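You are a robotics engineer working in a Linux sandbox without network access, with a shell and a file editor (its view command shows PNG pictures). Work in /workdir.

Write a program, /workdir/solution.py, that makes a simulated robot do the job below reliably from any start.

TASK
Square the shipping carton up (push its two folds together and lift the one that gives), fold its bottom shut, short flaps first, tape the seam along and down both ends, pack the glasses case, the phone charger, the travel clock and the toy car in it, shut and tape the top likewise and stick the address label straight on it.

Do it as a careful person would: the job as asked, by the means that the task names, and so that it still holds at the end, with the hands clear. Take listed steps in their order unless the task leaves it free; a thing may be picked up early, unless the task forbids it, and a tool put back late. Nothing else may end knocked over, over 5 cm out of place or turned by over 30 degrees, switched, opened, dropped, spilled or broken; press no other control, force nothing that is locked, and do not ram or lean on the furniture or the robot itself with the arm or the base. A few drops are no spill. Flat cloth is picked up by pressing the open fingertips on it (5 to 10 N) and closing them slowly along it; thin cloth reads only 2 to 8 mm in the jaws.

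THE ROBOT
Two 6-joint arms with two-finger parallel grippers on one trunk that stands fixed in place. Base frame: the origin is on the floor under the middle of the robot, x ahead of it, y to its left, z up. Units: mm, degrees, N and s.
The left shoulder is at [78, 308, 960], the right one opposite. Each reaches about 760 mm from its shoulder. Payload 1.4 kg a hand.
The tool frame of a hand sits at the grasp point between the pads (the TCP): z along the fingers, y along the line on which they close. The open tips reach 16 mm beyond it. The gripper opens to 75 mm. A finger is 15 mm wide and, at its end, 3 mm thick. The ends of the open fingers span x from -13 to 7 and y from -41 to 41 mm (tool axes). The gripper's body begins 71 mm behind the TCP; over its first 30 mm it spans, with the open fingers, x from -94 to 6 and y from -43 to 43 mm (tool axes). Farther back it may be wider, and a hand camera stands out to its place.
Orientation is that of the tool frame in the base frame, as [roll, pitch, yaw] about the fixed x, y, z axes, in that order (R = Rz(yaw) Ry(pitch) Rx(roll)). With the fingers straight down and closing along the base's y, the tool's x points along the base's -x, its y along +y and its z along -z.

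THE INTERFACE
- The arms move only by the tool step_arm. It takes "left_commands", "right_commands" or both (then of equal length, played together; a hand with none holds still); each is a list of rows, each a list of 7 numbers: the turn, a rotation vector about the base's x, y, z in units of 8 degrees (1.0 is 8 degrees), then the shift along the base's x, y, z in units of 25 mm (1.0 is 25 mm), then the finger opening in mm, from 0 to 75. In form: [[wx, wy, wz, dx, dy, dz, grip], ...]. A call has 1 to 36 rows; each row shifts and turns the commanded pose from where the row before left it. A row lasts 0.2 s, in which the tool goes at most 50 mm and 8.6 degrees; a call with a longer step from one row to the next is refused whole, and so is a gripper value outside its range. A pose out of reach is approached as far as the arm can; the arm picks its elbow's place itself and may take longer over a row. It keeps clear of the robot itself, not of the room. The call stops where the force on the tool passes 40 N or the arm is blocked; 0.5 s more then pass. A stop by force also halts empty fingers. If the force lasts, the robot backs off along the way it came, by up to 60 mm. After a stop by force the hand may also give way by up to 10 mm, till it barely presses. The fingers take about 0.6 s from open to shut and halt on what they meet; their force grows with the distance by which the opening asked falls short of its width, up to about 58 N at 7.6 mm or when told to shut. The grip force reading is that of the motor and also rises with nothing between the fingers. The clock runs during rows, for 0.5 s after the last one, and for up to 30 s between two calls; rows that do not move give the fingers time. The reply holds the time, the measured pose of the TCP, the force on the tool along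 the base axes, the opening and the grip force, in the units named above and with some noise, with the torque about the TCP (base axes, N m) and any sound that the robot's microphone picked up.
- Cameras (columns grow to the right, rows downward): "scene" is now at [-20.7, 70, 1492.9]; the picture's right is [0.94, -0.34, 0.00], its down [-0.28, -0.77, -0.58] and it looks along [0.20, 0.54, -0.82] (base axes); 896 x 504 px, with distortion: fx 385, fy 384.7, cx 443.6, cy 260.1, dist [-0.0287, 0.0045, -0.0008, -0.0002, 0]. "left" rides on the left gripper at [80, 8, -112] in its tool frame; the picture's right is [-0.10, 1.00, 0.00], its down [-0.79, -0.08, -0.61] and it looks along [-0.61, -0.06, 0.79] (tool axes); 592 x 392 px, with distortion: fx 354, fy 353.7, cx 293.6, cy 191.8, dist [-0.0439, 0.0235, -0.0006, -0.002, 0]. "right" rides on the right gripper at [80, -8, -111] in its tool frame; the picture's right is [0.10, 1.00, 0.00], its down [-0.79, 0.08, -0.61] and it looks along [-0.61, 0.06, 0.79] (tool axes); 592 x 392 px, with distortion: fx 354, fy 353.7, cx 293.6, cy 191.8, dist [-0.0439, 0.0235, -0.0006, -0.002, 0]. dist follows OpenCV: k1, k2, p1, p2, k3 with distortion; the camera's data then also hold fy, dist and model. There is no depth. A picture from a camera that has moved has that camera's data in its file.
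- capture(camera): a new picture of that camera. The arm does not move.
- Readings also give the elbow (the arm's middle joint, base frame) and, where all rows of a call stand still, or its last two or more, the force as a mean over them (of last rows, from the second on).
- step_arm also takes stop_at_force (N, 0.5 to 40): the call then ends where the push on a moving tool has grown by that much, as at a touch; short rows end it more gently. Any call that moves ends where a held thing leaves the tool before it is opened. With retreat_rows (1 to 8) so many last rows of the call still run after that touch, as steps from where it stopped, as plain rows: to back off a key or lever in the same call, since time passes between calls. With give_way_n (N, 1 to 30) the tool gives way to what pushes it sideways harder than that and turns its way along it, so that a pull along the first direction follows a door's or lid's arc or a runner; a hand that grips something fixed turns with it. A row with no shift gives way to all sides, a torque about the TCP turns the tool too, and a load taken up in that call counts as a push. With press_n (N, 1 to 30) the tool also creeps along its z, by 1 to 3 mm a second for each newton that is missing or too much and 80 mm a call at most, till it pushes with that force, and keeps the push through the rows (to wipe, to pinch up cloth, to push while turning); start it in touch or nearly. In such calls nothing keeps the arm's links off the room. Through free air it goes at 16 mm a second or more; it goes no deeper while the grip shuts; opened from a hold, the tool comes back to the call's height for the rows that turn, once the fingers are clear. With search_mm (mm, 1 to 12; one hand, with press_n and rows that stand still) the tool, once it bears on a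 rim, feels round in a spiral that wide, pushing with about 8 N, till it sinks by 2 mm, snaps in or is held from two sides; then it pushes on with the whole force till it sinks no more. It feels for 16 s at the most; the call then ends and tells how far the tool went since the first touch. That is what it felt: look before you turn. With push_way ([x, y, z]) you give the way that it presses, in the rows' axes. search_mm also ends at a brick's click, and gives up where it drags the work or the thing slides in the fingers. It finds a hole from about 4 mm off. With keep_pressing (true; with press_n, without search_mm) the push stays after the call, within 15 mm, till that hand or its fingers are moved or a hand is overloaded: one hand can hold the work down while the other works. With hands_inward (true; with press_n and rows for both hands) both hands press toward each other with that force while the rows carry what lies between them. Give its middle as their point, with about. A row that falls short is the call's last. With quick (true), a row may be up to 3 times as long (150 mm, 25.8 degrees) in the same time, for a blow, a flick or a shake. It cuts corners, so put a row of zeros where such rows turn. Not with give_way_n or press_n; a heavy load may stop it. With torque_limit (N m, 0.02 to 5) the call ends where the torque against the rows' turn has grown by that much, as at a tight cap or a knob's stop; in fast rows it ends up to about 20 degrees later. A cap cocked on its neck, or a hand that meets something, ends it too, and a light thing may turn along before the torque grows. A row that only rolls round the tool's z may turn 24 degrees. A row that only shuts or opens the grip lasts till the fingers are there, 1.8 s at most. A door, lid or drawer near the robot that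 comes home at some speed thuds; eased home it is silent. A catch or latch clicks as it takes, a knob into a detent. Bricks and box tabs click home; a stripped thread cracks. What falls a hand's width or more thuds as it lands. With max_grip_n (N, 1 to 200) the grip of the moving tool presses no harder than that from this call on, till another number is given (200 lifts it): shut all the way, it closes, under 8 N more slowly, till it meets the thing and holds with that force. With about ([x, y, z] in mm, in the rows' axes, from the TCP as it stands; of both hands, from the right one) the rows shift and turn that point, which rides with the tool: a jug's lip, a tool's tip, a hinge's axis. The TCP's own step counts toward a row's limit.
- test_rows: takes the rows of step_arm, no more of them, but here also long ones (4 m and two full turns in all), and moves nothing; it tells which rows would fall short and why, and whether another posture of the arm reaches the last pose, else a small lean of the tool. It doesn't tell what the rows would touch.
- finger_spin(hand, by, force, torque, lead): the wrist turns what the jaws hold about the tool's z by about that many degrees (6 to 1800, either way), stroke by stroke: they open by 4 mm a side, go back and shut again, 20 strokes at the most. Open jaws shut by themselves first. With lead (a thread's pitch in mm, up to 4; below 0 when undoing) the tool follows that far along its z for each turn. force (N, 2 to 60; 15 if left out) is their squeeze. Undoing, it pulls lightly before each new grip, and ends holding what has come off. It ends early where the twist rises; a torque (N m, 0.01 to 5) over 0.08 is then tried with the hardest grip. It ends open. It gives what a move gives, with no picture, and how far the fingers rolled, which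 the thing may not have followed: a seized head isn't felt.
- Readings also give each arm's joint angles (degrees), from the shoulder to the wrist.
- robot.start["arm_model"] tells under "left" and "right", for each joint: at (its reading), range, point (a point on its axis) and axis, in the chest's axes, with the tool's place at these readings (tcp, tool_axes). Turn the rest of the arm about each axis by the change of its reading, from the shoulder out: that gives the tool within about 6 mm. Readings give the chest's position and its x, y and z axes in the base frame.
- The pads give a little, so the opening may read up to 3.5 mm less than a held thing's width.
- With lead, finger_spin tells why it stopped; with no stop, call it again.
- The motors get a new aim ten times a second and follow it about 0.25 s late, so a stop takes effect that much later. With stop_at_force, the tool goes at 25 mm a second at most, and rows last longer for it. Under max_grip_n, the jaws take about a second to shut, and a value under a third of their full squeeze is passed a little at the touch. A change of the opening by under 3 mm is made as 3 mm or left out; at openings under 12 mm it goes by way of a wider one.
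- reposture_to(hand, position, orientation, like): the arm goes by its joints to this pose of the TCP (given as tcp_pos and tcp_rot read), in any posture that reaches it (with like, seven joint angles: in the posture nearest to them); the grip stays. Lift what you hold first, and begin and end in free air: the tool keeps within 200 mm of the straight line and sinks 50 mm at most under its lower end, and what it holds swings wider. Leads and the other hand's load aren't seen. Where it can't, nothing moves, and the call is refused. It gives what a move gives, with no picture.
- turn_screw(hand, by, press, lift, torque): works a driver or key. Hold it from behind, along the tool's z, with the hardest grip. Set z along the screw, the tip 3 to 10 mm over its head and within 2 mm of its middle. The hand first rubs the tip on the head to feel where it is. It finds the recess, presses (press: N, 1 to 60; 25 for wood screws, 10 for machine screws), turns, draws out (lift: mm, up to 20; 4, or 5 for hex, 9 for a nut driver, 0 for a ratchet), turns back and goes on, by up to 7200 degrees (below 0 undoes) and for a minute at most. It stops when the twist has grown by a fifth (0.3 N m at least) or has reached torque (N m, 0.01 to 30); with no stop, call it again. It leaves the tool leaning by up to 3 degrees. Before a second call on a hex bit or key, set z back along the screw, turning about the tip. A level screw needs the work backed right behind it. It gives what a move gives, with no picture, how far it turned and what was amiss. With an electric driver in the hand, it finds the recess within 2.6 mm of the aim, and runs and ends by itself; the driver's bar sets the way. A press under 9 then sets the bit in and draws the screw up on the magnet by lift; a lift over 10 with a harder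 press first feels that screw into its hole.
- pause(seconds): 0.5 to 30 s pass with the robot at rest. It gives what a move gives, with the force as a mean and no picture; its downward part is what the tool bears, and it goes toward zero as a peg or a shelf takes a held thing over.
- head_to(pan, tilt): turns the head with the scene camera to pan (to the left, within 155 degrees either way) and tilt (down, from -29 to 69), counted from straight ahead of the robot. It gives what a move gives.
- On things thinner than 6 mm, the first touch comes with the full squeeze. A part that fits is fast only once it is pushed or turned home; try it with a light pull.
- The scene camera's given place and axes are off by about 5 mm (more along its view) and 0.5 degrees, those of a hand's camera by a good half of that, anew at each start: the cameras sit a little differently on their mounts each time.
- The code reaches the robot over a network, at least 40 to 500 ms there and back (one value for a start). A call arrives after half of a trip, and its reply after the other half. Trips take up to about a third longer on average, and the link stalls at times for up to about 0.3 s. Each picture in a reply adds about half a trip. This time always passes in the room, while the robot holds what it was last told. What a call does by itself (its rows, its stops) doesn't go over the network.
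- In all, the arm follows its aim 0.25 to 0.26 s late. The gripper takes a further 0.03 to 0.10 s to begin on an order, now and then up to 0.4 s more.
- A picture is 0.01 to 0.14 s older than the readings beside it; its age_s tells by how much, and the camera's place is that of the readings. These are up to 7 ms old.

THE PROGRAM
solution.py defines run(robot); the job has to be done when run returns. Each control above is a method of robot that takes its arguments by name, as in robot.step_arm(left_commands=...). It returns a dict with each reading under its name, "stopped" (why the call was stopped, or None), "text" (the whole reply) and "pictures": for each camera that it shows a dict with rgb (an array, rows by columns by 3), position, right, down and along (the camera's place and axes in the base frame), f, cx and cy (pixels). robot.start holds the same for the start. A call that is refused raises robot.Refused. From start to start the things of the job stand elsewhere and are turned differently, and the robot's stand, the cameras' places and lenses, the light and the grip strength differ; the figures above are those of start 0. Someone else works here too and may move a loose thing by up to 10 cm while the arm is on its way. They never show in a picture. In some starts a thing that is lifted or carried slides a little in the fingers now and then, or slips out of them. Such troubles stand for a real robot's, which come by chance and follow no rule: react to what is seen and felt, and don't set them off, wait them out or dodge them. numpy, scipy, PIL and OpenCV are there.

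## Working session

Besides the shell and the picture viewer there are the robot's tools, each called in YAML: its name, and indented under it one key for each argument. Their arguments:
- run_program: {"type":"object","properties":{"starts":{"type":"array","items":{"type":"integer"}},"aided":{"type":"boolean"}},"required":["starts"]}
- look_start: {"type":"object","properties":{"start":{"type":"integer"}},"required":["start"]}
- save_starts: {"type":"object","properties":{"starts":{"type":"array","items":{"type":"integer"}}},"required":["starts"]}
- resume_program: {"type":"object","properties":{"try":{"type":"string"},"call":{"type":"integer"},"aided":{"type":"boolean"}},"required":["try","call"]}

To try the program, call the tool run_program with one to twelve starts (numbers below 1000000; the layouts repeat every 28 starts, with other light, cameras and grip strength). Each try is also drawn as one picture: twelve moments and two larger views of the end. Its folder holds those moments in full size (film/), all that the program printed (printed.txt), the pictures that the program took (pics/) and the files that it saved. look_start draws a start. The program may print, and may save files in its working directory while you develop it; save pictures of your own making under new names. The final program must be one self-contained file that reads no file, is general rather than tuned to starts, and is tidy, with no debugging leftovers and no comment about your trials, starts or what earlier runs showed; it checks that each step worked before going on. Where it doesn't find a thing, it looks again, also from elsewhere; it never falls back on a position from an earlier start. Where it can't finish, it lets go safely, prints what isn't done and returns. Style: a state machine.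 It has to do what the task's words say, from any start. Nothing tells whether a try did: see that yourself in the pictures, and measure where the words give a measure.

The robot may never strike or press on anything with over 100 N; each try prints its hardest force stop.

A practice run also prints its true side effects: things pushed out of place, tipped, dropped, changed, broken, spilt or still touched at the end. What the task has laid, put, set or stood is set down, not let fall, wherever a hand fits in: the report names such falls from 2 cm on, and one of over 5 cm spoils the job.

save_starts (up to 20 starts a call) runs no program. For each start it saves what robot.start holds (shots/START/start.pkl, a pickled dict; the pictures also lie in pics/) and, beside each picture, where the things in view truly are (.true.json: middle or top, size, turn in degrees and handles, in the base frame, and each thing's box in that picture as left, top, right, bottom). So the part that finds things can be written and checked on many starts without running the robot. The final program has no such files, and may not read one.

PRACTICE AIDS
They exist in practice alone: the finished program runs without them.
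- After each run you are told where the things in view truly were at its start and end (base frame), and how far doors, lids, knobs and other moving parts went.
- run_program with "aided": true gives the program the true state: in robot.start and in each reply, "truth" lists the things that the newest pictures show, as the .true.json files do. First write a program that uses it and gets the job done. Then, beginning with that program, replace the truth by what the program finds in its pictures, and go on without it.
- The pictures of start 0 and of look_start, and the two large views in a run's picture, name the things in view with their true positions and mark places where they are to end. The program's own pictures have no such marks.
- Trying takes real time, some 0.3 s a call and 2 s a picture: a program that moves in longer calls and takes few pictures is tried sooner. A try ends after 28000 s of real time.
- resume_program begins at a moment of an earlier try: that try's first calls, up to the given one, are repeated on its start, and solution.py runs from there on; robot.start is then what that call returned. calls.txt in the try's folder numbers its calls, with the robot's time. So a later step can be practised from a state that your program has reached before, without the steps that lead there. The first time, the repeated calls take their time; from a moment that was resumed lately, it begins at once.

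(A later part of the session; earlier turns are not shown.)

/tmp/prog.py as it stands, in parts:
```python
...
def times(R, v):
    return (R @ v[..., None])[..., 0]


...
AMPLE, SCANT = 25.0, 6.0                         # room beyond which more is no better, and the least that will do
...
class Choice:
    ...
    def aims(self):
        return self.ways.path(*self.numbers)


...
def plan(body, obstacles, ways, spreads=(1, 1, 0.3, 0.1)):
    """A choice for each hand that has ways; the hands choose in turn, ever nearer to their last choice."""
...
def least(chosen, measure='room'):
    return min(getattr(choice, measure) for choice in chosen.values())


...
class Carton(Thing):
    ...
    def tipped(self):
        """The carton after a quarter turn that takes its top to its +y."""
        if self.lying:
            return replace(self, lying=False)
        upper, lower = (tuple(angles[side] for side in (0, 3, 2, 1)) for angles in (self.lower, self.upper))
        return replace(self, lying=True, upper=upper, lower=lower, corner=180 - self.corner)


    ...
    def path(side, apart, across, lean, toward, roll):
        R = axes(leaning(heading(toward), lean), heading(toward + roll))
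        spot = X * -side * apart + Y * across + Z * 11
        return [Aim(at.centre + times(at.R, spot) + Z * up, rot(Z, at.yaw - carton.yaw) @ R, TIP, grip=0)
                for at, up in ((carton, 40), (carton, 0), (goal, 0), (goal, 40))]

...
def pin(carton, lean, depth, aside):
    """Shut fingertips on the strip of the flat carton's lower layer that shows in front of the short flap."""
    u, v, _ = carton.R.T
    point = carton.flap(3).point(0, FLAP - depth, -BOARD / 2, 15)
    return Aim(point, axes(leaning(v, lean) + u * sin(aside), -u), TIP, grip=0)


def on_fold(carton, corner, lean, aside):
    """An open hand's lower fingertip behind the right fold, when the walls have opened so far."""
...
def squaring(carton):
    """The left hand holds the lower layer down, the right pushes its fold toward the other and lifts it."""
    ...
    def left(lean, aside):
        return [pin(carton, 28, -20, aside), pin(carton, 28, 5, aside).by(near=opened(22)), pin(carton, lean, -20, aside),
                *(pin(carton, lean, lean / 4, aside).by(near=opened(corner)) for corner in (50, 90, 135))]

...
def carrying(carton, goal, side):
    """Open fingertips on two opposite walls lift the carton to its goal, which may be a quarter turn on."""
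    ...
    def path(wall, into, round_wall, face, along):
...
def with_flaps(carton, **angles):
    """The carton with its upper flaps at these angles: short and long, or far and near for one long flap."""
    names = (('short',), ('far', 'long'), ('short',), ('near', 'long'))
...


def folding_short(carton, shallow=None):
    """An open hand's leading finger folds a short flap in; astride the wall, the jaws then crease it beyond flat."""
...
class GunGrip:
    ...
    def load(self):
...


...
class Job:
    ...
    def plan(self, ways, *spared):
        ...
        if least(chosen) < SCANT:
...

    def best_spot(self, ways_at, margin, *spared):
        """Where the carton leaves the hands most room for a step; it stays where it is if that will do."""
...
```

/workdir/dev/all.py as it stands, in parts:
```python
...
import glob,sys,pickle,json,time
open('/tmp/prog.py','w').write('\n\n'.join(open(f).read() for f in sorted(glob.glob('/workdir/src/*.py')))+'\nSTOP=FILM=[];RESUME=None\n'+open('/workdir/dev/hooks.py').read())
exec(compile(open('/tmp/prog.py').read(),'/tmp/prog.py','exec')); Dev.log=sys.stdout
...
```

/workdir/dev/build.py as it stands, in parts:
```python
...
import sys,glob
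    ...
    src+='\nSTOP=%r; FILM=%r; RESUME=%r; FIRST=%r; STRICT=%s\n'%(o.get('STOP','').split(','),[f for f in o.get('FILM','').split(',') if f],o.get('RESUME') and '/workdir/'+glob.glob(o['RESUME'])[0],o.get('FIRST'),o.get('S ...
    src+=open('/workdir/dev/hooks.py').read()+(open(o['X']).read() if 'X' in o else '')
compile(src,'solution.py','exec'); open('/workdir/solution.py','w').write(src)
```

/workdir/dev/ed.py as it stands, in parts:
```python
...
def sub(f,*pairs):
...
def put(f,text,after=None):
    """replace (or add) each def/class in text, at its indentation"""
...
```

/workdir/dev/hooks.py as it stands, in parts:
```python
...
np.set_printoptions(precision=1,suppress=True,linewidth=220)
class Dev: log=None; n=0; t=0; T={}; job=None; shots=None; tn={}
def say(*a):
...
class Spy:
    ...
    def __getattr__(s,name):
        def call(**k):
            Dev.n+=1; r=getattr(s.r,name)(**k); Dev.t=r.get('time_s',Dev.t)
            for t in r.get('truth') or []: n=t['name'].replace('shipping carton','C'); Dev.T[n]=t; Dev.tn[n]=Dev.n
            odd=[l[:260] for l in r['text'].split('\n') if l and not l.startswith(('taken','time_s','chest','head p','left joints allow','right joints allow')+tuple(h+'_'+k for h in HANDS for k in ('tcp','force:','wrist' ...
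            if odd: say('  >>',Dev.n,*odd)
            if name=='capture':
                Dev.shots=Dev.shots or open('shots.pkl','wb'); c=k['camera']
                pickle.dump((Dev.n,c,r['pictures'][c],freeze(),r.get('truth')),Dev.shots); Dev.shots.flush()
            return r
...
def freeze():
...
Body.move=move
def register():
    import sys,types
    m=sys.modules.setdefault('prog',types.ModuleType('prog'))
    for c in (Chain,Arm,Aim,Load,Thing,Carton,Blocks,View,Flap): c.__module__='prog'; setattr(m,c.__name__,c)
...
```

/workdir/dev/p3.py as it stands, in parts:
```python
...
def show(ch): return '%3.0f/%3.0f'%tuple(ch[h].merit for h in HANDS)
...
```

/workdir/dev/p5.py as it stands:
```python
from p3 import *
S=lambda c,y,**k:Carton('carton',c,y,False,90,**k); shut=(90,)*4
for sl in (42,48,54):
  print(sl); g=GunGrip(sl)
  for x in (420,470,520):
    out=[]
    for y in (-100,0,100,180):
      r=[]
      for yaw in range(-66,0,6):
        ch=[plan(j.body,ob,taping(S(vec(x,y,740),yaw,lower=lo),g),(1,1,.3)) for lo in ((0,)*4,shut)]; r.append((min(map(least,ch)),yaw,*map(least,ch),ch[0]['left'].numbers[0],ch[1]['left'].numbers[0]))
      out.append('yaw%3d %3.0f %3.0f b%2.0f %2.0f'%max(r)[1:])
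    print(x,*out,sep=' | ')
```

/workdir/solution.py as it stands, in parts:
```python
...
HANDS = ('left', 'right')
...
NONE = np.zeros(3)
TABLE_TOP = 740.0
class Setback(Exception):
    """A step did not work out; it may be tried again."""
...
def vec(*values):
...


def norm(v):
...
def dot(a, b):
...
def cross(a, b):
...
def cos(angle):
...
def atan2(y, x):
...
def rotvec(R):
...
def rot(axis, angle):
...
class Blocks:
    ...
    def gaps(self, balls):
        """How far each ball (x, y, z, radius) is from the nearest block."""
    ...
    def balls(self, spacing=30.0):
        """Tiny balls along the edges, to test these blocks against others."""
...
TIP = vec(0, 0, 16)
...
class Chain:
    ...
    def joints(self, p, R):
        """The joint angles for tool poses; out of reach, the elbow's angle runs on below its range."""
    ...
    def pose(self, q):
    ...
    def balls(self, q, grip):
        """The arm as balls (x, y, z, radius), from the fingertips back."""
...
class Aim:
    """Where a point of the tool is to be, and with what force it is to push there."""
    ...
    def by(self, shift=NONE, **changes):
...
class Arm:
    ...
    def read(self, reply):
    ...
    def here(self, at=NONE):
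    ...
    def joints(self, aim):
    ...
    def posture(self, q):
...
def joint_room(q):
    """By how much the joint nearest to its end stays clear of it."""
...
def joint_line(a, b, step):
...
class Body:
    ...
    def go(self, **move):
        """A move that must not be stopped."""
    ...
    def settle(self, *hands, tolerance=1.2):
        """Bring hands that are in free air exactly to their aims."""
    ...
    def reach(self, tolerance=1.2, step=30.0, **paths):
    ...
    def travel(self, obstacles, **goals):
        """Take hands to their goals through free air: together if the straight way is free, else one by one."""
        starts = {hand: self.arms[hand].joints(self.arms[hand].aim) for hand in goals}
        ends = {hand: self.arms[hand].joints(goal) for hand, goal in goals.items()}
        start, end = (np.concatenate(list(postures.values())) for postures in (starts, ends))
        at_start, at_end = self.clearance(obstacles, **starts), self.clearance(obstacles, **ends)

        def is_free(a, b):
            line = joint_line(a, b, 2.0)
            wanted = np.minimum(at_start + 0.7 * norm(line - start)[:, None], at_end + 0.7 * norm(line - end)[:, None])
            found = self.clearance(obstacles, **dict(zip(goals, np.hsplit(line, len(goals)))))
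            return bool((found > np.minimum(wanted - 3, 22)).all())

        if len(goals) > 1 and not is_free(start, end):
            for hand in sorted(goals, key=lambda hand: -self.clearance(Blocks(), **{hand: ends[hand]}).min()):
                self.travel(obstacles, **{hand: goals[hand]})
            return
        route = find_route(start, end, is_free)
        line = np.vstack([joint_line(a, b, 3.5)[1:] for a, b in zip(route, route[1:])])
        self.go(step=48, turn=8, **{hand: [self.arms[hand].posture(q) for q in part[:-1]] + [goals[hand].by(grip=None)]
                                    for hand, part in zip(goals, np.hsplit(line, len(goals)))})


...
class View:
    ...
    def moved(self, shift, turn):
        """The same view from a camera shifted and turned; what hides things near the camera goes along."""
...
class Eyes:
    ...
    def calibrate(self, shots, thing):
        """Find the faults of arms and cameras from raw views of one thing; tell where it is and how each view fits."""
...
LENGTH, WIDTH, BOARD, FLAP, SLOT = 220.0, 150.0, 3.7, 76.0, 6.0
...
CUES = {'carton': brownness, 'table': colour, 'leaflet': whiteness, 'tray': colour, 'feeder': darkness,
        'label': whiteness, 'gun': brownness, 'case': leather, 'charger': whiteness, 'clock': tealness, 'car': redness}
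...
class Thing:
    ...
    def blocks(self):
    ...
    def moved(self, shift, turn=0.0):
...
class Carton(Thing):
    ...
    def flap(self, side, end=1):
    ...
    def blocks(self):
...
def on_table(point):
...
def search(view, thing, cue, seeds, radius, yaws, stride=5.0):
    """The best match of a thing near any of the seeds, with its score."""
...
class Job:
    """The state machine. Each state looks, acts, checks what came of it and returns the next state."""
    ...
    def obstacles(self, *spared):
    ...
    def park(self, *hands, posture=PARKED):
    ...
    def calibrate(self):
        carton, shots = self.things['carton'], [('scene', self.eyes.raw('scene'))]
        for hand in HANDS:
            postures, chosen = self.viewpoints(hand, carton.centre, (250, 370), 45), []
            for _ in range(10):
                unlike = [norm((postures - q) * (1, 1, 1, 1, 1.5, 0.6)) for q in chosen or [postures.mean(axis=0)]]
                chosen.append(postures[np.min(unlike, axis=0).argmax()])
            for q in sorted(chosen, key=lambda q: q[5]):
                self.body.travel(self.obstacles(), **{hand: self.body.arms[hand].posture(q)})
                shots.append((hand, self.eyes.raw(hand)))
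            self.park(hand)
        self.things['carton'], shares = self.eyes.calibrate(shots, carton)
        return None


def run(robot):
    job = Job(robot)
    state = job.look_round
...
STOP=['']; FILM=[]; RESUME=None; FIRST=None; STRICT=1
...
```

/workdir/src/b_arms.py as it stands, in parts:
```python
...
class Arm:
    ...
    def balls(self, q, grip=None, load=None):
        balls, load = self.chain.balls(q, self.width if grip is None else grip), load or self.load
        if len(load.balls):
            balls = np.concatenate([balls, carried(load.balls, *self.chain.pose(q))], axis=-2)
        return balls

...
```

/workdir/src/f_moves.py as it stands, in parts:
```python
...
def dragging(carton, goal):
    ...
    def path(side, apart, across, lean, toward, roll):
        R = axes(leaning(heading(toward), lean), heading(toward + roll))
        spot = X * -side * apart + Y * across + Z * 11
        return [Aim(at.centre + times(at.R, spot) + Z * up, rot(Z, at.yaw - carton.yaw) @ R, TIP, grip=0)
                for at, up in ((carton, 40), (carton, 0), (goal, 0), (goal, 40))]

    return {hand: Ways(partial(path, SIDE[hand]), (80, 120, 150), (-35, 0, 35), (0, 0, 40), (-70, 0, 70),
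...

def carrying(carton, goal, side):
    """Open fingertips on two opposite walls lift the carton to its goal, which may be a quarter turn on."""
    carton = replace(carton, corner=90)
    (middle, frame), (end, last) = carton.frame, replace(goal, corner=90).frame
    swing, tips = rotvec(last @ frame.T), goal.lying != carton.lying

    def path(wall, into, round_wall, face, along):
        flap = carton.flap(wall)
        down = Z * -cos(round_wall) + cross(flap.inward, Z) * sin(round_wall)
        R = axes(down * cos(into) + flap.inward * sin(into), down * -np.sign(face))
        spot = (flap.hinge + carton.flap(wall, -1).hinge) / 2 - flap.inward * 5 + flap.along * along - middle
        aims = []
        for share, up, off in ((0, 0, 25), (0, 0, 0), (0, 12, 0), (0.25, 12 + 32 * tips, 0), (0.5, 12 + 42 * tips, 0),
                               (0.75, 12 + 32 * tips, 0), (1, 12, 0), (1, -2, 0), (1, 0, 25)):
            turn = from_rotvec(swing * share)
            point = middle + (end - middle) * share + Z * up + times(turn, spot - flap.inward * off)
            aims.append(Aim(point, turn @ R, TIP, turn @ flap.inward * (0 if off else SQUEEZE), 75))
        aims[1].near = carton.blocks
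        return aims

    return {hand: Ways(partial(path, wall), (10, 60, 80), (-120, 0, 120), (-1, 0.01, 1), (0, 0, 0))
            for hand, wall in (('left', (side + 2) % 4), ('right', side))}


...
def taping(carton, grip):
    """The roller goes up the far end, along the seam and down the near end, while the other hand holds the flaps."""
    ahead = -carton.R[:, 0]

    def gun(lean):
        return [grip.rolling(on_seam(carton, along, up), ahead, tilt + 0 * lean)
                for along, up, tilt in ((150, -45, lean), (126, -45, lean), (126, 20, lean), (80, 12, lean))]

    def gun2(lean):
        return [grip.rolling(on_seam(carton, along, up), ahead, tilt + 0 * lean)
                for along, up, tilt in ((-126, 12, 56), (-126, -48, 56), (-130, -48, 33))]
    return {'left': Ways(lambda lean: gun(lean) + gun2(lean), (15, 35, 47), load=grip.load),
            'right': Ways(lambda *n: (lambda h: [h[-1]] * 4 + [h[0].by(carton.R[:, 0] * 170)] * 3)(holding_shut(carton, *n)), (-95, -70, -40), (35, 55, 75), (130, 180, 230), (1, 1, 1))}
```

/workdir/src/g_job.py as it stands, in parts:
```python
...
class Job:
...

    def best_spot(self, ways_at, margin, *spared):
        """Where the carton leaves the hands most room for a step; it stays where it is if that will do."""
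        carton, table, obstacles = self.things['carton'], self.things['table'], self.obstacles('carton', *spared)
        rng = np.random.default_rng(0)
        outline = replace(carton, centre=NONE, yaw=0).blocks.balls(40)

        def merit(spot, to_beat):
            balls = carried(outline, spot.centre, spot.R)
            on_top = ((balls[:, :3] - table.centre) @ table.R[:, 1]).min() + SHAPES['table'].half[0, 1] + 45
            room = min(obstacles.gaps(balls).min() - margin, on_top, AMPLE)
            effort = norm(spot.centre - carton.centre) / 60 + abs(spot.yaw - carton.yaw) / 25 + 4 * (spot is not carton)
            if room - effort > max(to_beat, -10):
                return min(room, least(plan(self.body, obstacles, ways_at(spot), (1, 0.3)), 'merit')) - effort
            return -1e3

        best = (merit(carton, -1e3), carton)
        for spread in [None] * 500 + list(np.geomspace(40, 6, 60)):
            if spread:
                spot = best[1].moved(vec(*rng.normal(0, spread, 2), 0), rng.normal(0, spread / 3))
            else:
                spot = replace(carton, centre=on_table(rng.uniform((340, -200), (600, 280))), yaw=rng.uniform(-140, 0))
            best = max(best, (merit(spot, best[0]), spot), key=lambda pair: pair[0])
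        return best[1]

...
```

```bash
cd /workdir/dev && python3 - <<'EOF'
from ed import *
sub('moves',"(-95, -70, -40), (35, 55, 75), (130, 180, 230)","(-98, -85, -50), (45, 65, 80), (0, 35, 55)")
EOF
python3 p5.py
```

```text
42
420 | yaw-60  11   7 b46 36 | yaw-48  12   3 b39 35 | yaw-48  10  -3 b32 35 | yaw-48 -60 -75 b35 35
470 | yaw-60   6  11 b47 38 | yaw-48  12  10 b41 36 | yaw-36  12   5 b36 35 | yaw-30  10   3 b36 35
520 | yaw-66  -0   1 b45 39 | yaw-60  12  12 b36 35 | yaw-30  11  10 b43 37 | yaw-24  12   9 b39 35
48
420 | yaw-60  12  12 b44 35 | yaw-48  12   9 b37 35 | yaw-42 -13   9 b35 35 | yaw-18 -87 -29 b35 35
470 | yaw-60  12  12 b46 39 | yaw-42  12  10 b45 35 | yaw-30  12   9 b35 35 | yaw-30   9   9 b34 35
520 | yaw-66  11  12 b45 38 | yaw-48  12  12 b45 37 | yaw-30  12   9 b44 38 | yaw-24  12   9 b37 35
54
420 | yaw-60  12  12 b42 35 | yaw-48  12   9 b36 35 | yaw-42  -3   9 b35 35 | yaw-12 -84 -29 b35 35
470 | yaw-60  12  12 b45 39 | yaw-30  12   9 b46 42 | yaw-30   9   9 b37 35 | yaw-30   9   9 b34 35
520 | yaw-60  12  12 b46 43 | yaw-54  12  10 b40 35 | yaw-30  12   9 b41 35 | yaw-24  10   9 b42 35
```

```bash
cd /workdir/dev && python3 - <<'EOF'
from ed import *
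sub('arms',"self.width if grip is None else grip), load or self.load","max(self.width, self.grip) if grip is None else grip), load or self.load",
'''        line = np.vstack([joint_line(a, b, 3.5)[1:] for a, b in zip(route, route[1:])])
        self.go(step=48, turn=8, **{hand: [self.arms[hand].posture(q) for q in part[:-1]] + [goals[hand].by(grip=None)]
                                    for hand, part in zip(goals, np.hsplit(line, len(goals)))})
''','''        line = np.vstack([joint_line(a, b, 0.3) for a, b in zip(route, route[1:])])
        lines = dict(zip(goals, np.hsplit(line, len(goals))))
        poses = [self.arms[hand].chain.pose(lines[hand]) for hand in goals]
        rows = np.max([np.maximum(norm(np.diff(p, axis=0)) / 40, norm(rotvec(R[1:] @ R[:-1].transpose(0, 2, 1))) / 7.2)
                       for p, R in poses], axis=0).cumsum()
        marks = np.searchsorted(rows, np.arange(0.5, rows[-1] - 0.3))
        self.go(step=48, turn=8.4, **{hand: [*map(self.arms[hand].posture, lines[hand][marks]), goals[hand].by(grip=None)]
                                      for hand in goals})
''')
put('arms','''
    def feel(self, way, **aims):
        """Press lightly on a surface at each aim; tell by how much it lies off the aim."""
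        self.go(step=5, **{hand: aim.by(way * 2, push=way * 4) for hand, aim in aims.items()})
        return {hand: way * dot(self.arms[hand].here(aim.at).point - aim.point, way) for hand, aim in aims.items()}
''','reach')
put('job','''
    def approach(self, **aims):
        for hand, aim in aims.items():
            self.body.arms[hand].grip = aim.grip
        self.body.travel(self.obstacles(), **aims)
        self.body.settle(*aims, tolerance=2)

    def perform(self, ways, step=8.0):
        """Plan a step, bring the hands to its beginning and lead them through it."""
        paths = {hand: choice.aims for hand, choice in self.plan(ways).items()}
        self.approach(**{hand: path[0] for hand, path in paths.items()})
        self.body.go(step=step, turn=4, **{hand: path[1:] for hand, path in paths.items()})

    def find_carton(self, expected=None):
        self.things['carton'] = expected or self.things['carton']
        self.park()
        self.things['carton'] = self.see_carton(self.eyes.view(), self.things['carton'])
        return self.things['carton']

    def shift_carton(self, goal):
        carton = self.things['carton']
        means = [dragging] if carton.corner < 25 else [partial(carrying, side=0), partial(carrying, side=3)]
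        for share in (1, 0.6, 0.3):
            part = carton.moved((goal.centre - carton.centre) * share, (goal.yaw - carton.yaw) * share)
            room, ways = max(((least(plan(self.body, self.obstacles('carton'), ways)), ways)
                              for ways in (way(carton, part) for way in means)), key=lambda pair: pair[0])
            if room >= SCANT:
                self.perform(ways)
                return self.find_carton(part)
        raise Setback('the hands have no room to shift the carton')

    def make_room(self, ways_at, *spared, margin=0.0):
        """Shift the carton, if need be, to where the hands have room for a step; tell where it is then."""
        carton = self.things['carton']
        for enough in (15, 11, 8, SCANT):
            if least(plan(self.body, self.obstacles('carton', *spared), ways_at(carton))) >= enough and \\
                    self.obstacles('carton', *spared).gaps(carton.blocks.balls()).min() >= enough + margin - 8:
                break
            goal = self.best_spot(ways_at, margin, *spared)
            if goal is carton:
                break
            carton = self.shift_carton(goal)
        return carton
''','best_spot')
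sub('job','''shares = self.eyes.calibrate(shots, carton)
        return None''','''shares = self.eyes.calibrate(shots, carton)
        view = self.eyes.view()
        for name in self.things.keys() - {'carton'}:
            thing = self.things[name]
            self.things[name] = search(view, thing, CUES[name](view), [thing.centre], 30, thing.yaw + vec(-2, 0, 2), 3)[1]
        return self.square_up''')
put('job','''
    def square_up(self):
        carton, body = self.make_room(squaring), self.body
        chosen = self.plan(squaring(carton))
        (lean, aside), stance = chosen['left'].numbers, chosen['right'].numbers
        u, v, _ = carton.R.T

        def hold_down(lean, depth):
            before = pin(carton, lean, -14, aside)
            body.reach(left=before.by(Z * 12))
            level = body.feel(-Z, left=before.by(-Z * BOARD))['left'] + Z * 3.3
            body.reach(left=before.by(level), tolerance=0.9)
            body.reach(left=pin(carton, lean, depth, aside).by(level), step=5, tolerance=0.9)
            body.go(left=body.left.aim.by(-Z * 3, push=v * 2 - Z * 13))

        def swing(corners, force):
            body.go(step=7, right=[on_fold(carton, corner, *stance).by(level, push=force * (Z * cos(corner) / 4 - u))
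                                   for corner in corners])

        beside = on_fold(carton, 0, *stance).by(u * 18)
        self.approach(left=pin(carton, 28, -20, aside).by(Z * 35), right=beside.by(Z * 35))
        level = body.feel(-Z, right=beside.by(-Z * 2))['right'] + Z
        body.reach(right=beside.by(level))
        if carton.corner < 5:
            hold_down(28, 5)
            swing((0, 5, 15, 22), 4)
            swing((12, 5, 0), 1)
            body.go(right=beside.by(level))
            body.go(left=body.left.aim.by(Z * 5 - v * 5, push=NONE))
        hold_down(lean, lean / 4 + 2)
        swing((0, 5, 15, 30), 4)
        swing(range(45, 91, 15), 2.5)
        swing(range(105, 151, 15), 2.5)
        body.go(right=[on_fold(carton, corner, *stance).by(u * (150 - corner) * 0.4) for corner in range(150, 70, -15)], step=6)
        body.go(left=[body.left.aim.by(Z * 8, push=NONE), pin(carton, 28, -30, aside).by(Z * 25)], step=8)
        self.find_carton(replace(carton, corner=85).moved(-u * WIDTH / 2 * cos(carton.corner)))
        return self.tip_over

    def tip_over(self):
        carton = self.make_room(tipping)
        self.perform(tipping(carton))
        carton = self.find_carton(replace(carton, corner=90).tipped())
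        return self.tip_over if carton.lying else self.pack if any(carton.lower) else self.fold_short_flaps

    def fold_short_flaps(self):
        carton = self.make_room(folding_short)
        self.perform(folding_short(carton))
        self.find_carton(with_flaps(carton, short=84))
        return self.fold_long_flaps

    def fold_long_flaps(self):
        return None
''')
put('moves','''
def tipping(carton):
    return carrying(carton, carton.tipped(), 0)
''','carrying')
sub('moves','''        return [Aim(at.centre + times(at.R, spot) + Z * up, rot(Z, at.yaw - carton.yaw) @ R, TIP, grip=0)
                for at, up in ((carton, 40), (carton, 0), (goal, 0), (goal, 40))]
''','''        begin, end = (at.centre + times(at.R, spot) for at in (carton, goal))
        pull = 3 * (end - begin) / (norm(end - begin)[..., None] + 10)
        return [Aim(point, rot(Z, at.yaw - carton.yaw) @ R, TIP, push, 0)
                for at, point, push in ((carton, begin + Z * 35, NONE), (carton, begin, Z * -6), (goal, end, pull - Z * 6),
                                        (goal, end, Z * -2), (goal, end + Z * 35, NONE))]
''',"((0, 0, 25), (0, 0, 0),","((0, 0, 35), (0, 0, 3), (0, 0, 0),","(1, -2, 0), (1, 0, 25))","(1, -2, 0), (1, 0, 3), (1, 0, 30))","aims[1].near","aims[2].near")
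sub('/workdir/dev/hooks.py','def register():','''def true_carton(c,truth):
    """the carton as the truth list has it, given its expected attitude"""
    T={t['name'].replace('shipping carton','C'):t for t in truth}; T['C front wall']=T.get('C'); sw=any(c.lower)
    names=('right','front','left','back') if sw else ('right','back','left','front'); ends=('top','bottom') if sw else ('bottom','top')
    k=[T[n]['now'] for n in('C left wall','C right wall') if n in T]+[180-T[n]['now'] for n in('C back wall',) if n in T]
    c=replace(c,corner=(180-k[0] if sw else k[0]) if k else c.corner,upper=tuple(T.get('C %s %s flap'%(n,ends[0]),{'now':a})['now'] for n,a in zip(names,c.upper)))
    for corner in ([c.corner] if k else [None]):
        best=None
        for corner in ([c.corner] if k else np.arange(2,136,1.)):
            o=replace(c,centre=Z*TABLE_TOP,yaw=0,corner=corner); P=[]
            for s,n in enumerate(names):
                if T.get('C %s wall'%n): P.append(((o.flap(s).hinge+o.flap(s,-1).hinge)/2,T['C %s wall'%n]['centre']))
                for e,en in zip((1,-1),ends):
                    if 'C %s %s flap'%(n,en) in T: P.append((o.flap(s,e).hinge,T['C %s %s flap'%(n,en)]['pivot']))
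            if len(P)<2: say('!! no truth'); return c
            A,B=np.array(P).transpose(1,0,2); a,b=A-A.mean(0),B-B.mean(0); yaw=atan2(cross(a,b)[:,2].sum(),(a*b)[:,:2].sum()); R=rot(Z,yaw); t=(B.mean(0)-R@A.mean(0))*(1,1,0)
            r=(norm(A@R.T+t-B).max()+abs(corner-c.corner)*.02,replace(o,centre=on_table(t),yaw=yaw))
            if best is None or r[0]<best[0]: best=r
    if best[0]>6: say('!! carton misfit',best[0])
    return best[1]
def tell(c): return '(%.0f %.0f %.1f) %s c%.0f %s'%(*c.centre[:2],c.yaw,'LS'[not c.lying],c.corner,np.round(c.upper).astype(int))
_see=getattr(Job,'see_carton',None)
def see_carton(self,view,c,*a,**k):
    t=true_carton(c,Dev.truth) if Dev.truth else None
    if _see and not TRUTH: r=_see(self,view,c,*a,**k); say('  seen',Dev.n,tell(r),'true',t and tell(t)); return r
    say('  carton',Dev.n,'meant',tell(c),'true',tell(t)); return t
Job.see_carton=see_carton
def brief(ch): return ' '.join('%s %.0f/%.0f %s'%(h[0],c.room,c.merit,c.numbers.round().astype(int)) for h,c in ch.items())
def spy(cls,name,show):
    f=getattr(cls,name)
    def g(*a,**k): r=f(*a,**k); say('  '+name,show(r)); return r
    setattr(cls,name,g)
spy(Job,'plan',brief); spy(Body,'feel',lambda r:[round(float(v.sum()),1) for v in r.values()])
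def register():''',"class Dev: log=None;","class Dev: truth=None; log=None;","Dev.t=r.get('time_s',Dev.t)\n","Dev.t=r.get('time_s',Dev.t); Dev.truth=r.get('truth')\n")
sub('/workdir/dev/build.py',"    src+=open(","    src+='TRUTH=%s\\n'%o.get('TRUTH',0)+open(")
sub('/workdir/dev/all.py',"RESUME=None","RESUME=None;TRUTH=0")
open('mock.py','w').write('''# dry run of solution.py from a layout, on a robot that simply follows its rows: mock.py layouts [first state]
import sys,pickle,os,glob,time,traceback
exec(compile(open('/workdir/solution.py').read(),'solution.py','exec'))
class Mock:
    class Refused(Exception): pass
    def __init__(s): s.start=pickle.load(open('/workdir/shots/27/start.pkl','rb')); s.S=dict(s.start,text='',stopped=None); s.t=0
    def step_arm(s,**k):
        for h in HANDS:
            rows=k.get(h+'_commands')
            if rows is None: continue
            assert 1<=len(rows)<=36; n=len(rows)
            for r in rows: assert len(r)==7 and 0<=r[6]<=75 and norm(vec(*r[3:6]))*25<=50 and norm(vec(*r[:3]))*8<=8.6,r
            a=Dev.job.body.arms[h]; q=a.joints(a.aim); p,R=a.nominal.pose(q+a.lag)
            if joint_room(q)<0: print('  !! joint limit',h,q,[f.name for f in traceback.extract_stack()[1:-3]])
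            s.S[h+'_tcp_pos']=p; s.S[h+'_tcp_rot']=Rotation.from_matrix(R).as_euler('xyz',degrees=True); s.S[h+'_width']=r[6]
        s.t+=n*.2+.8; return dict(s.S)
    def capture(s,camera): return {'text':'','pictures':{camera:s.start['pictures'][camera]}}
    def __getattr__(s,n): return lambda **k: dict(s.S)
exec(open('/workdir/dev/mock_eyes.py').read())
Dev.log=open('/tmp/mock.log','w')
for n in ([int(f[-6:-4]) for f in sorted(glob.glob('/workdir/runs/layout*.pkl'))] if sys.argv[1]=='all' else map(int,sys.argv[1].split(','))):
    j=Dev.job=Job(Mock()); j.things={k:(Carton if k=='carton' else Thing)(k,*t) for k,t in pickle.load(open('/workdir/runs/layout%02d.pkl'%n,'rb')).items()}
    j.park(); state=j.square_up; out=Dev.out=[]; t=time.time(); say('#### layout',n)
    try:
        while state and state.__name__ not in STOP and len(out)<150: out.append('|'+''.join(w[0] for w in state.__name__.split('_'))); say('==',state.__name__); pickle.dump(freeze(),open('/tmp/mock_%d_%s.pkl'%(n,state.__name__),'wb')); state=state()
    except Setback as e: out.append('SETBACK %s'%e)
    print(n,' '.join(out),'sim %.0f cpu %.0f'%(j.robot.t,time.time()-t),flush=True)
''')
open('mock_eyes.py','w').write('''Job.see_carton=lambda self,view,c,*a,**k:c
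_plan=Job.plan; _shift=Job.shift_carton
def _p(self,*a,**k): r=_plan(self,*a,**k); Dev.out.append('%.0f'%least(r)); return r
def _s(self,g): Dev.out.append('>(%.0f %.0f %.0f)'%(*g.centre[:2],g.yaw)); return _shift(self,g)
Job.plan=_p; Job.shift_carton=_s
''')
EOF
cd .. && python3 dev/build.py TRUTH=1 && python3 dev/mock.py all
```

```text
1 |su >(483 -122 -123) 25 17 |to >(481 -80 -94) 25 25 |fsf 22 |flf sim 145 cpu 10
2 |su 17 |to >(492 145 -81) 25 24 |fsf 22 |flf sim 139 cpu 9
3 |su >(462 70 -126) 25 17 |to >(396 7 -99) 20 16 |fsf 22 |flf sim 145 cpu 13
4 |su >(435 204 -69) 25 SETBACK the hands have no room sim 18 cpu 6
5 |su 18 |to >(411 -31 -99) 24 22 |fsf 22 |flf sim 127 cpu 11
6 |su >(520 2 -102) 25 17 |to >(486 -31 -99) 22 10 |fsf 22 |flf sim 142 cpu 18
7 |su >(466 185 -67) 25 13 |to >(448 137 -88) 25 21 |fsf 22 |flf sim 156 cpu 13
8 |su 17 |to >(441 38 -94) 25 23 |fsf 22 |flf sim 127 cpu 11
9 |su >(481 152 -69) 25 8 |to >(396 95 -86) 21 18 SETBACK the arm has no free way sim 109 cpu 12
10 |su >(475 22 -106) 25 16 |to >(386 4 -90) 20 13 |fsf 22 |flf sim 137 cpu 11
11 |su 15 |to >(473 82 -87) 25 24 |fsf 22 |flf sim 124 cpu 11
12 |su 17 |to >(448 -75 -102) 25 16 |fsf 22 |flf sim 134 cpu 13
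13 |su >(428 72 -121) 25 17 |to >(388 14 -84) 15 25 |fsf 22 |flf sim 149 cpu 9
27 |su >(501 -56 -87) 25 17 |to >(427 25 -81) 25 25 |fsf 22 |flf sim 144 cpu 12
```

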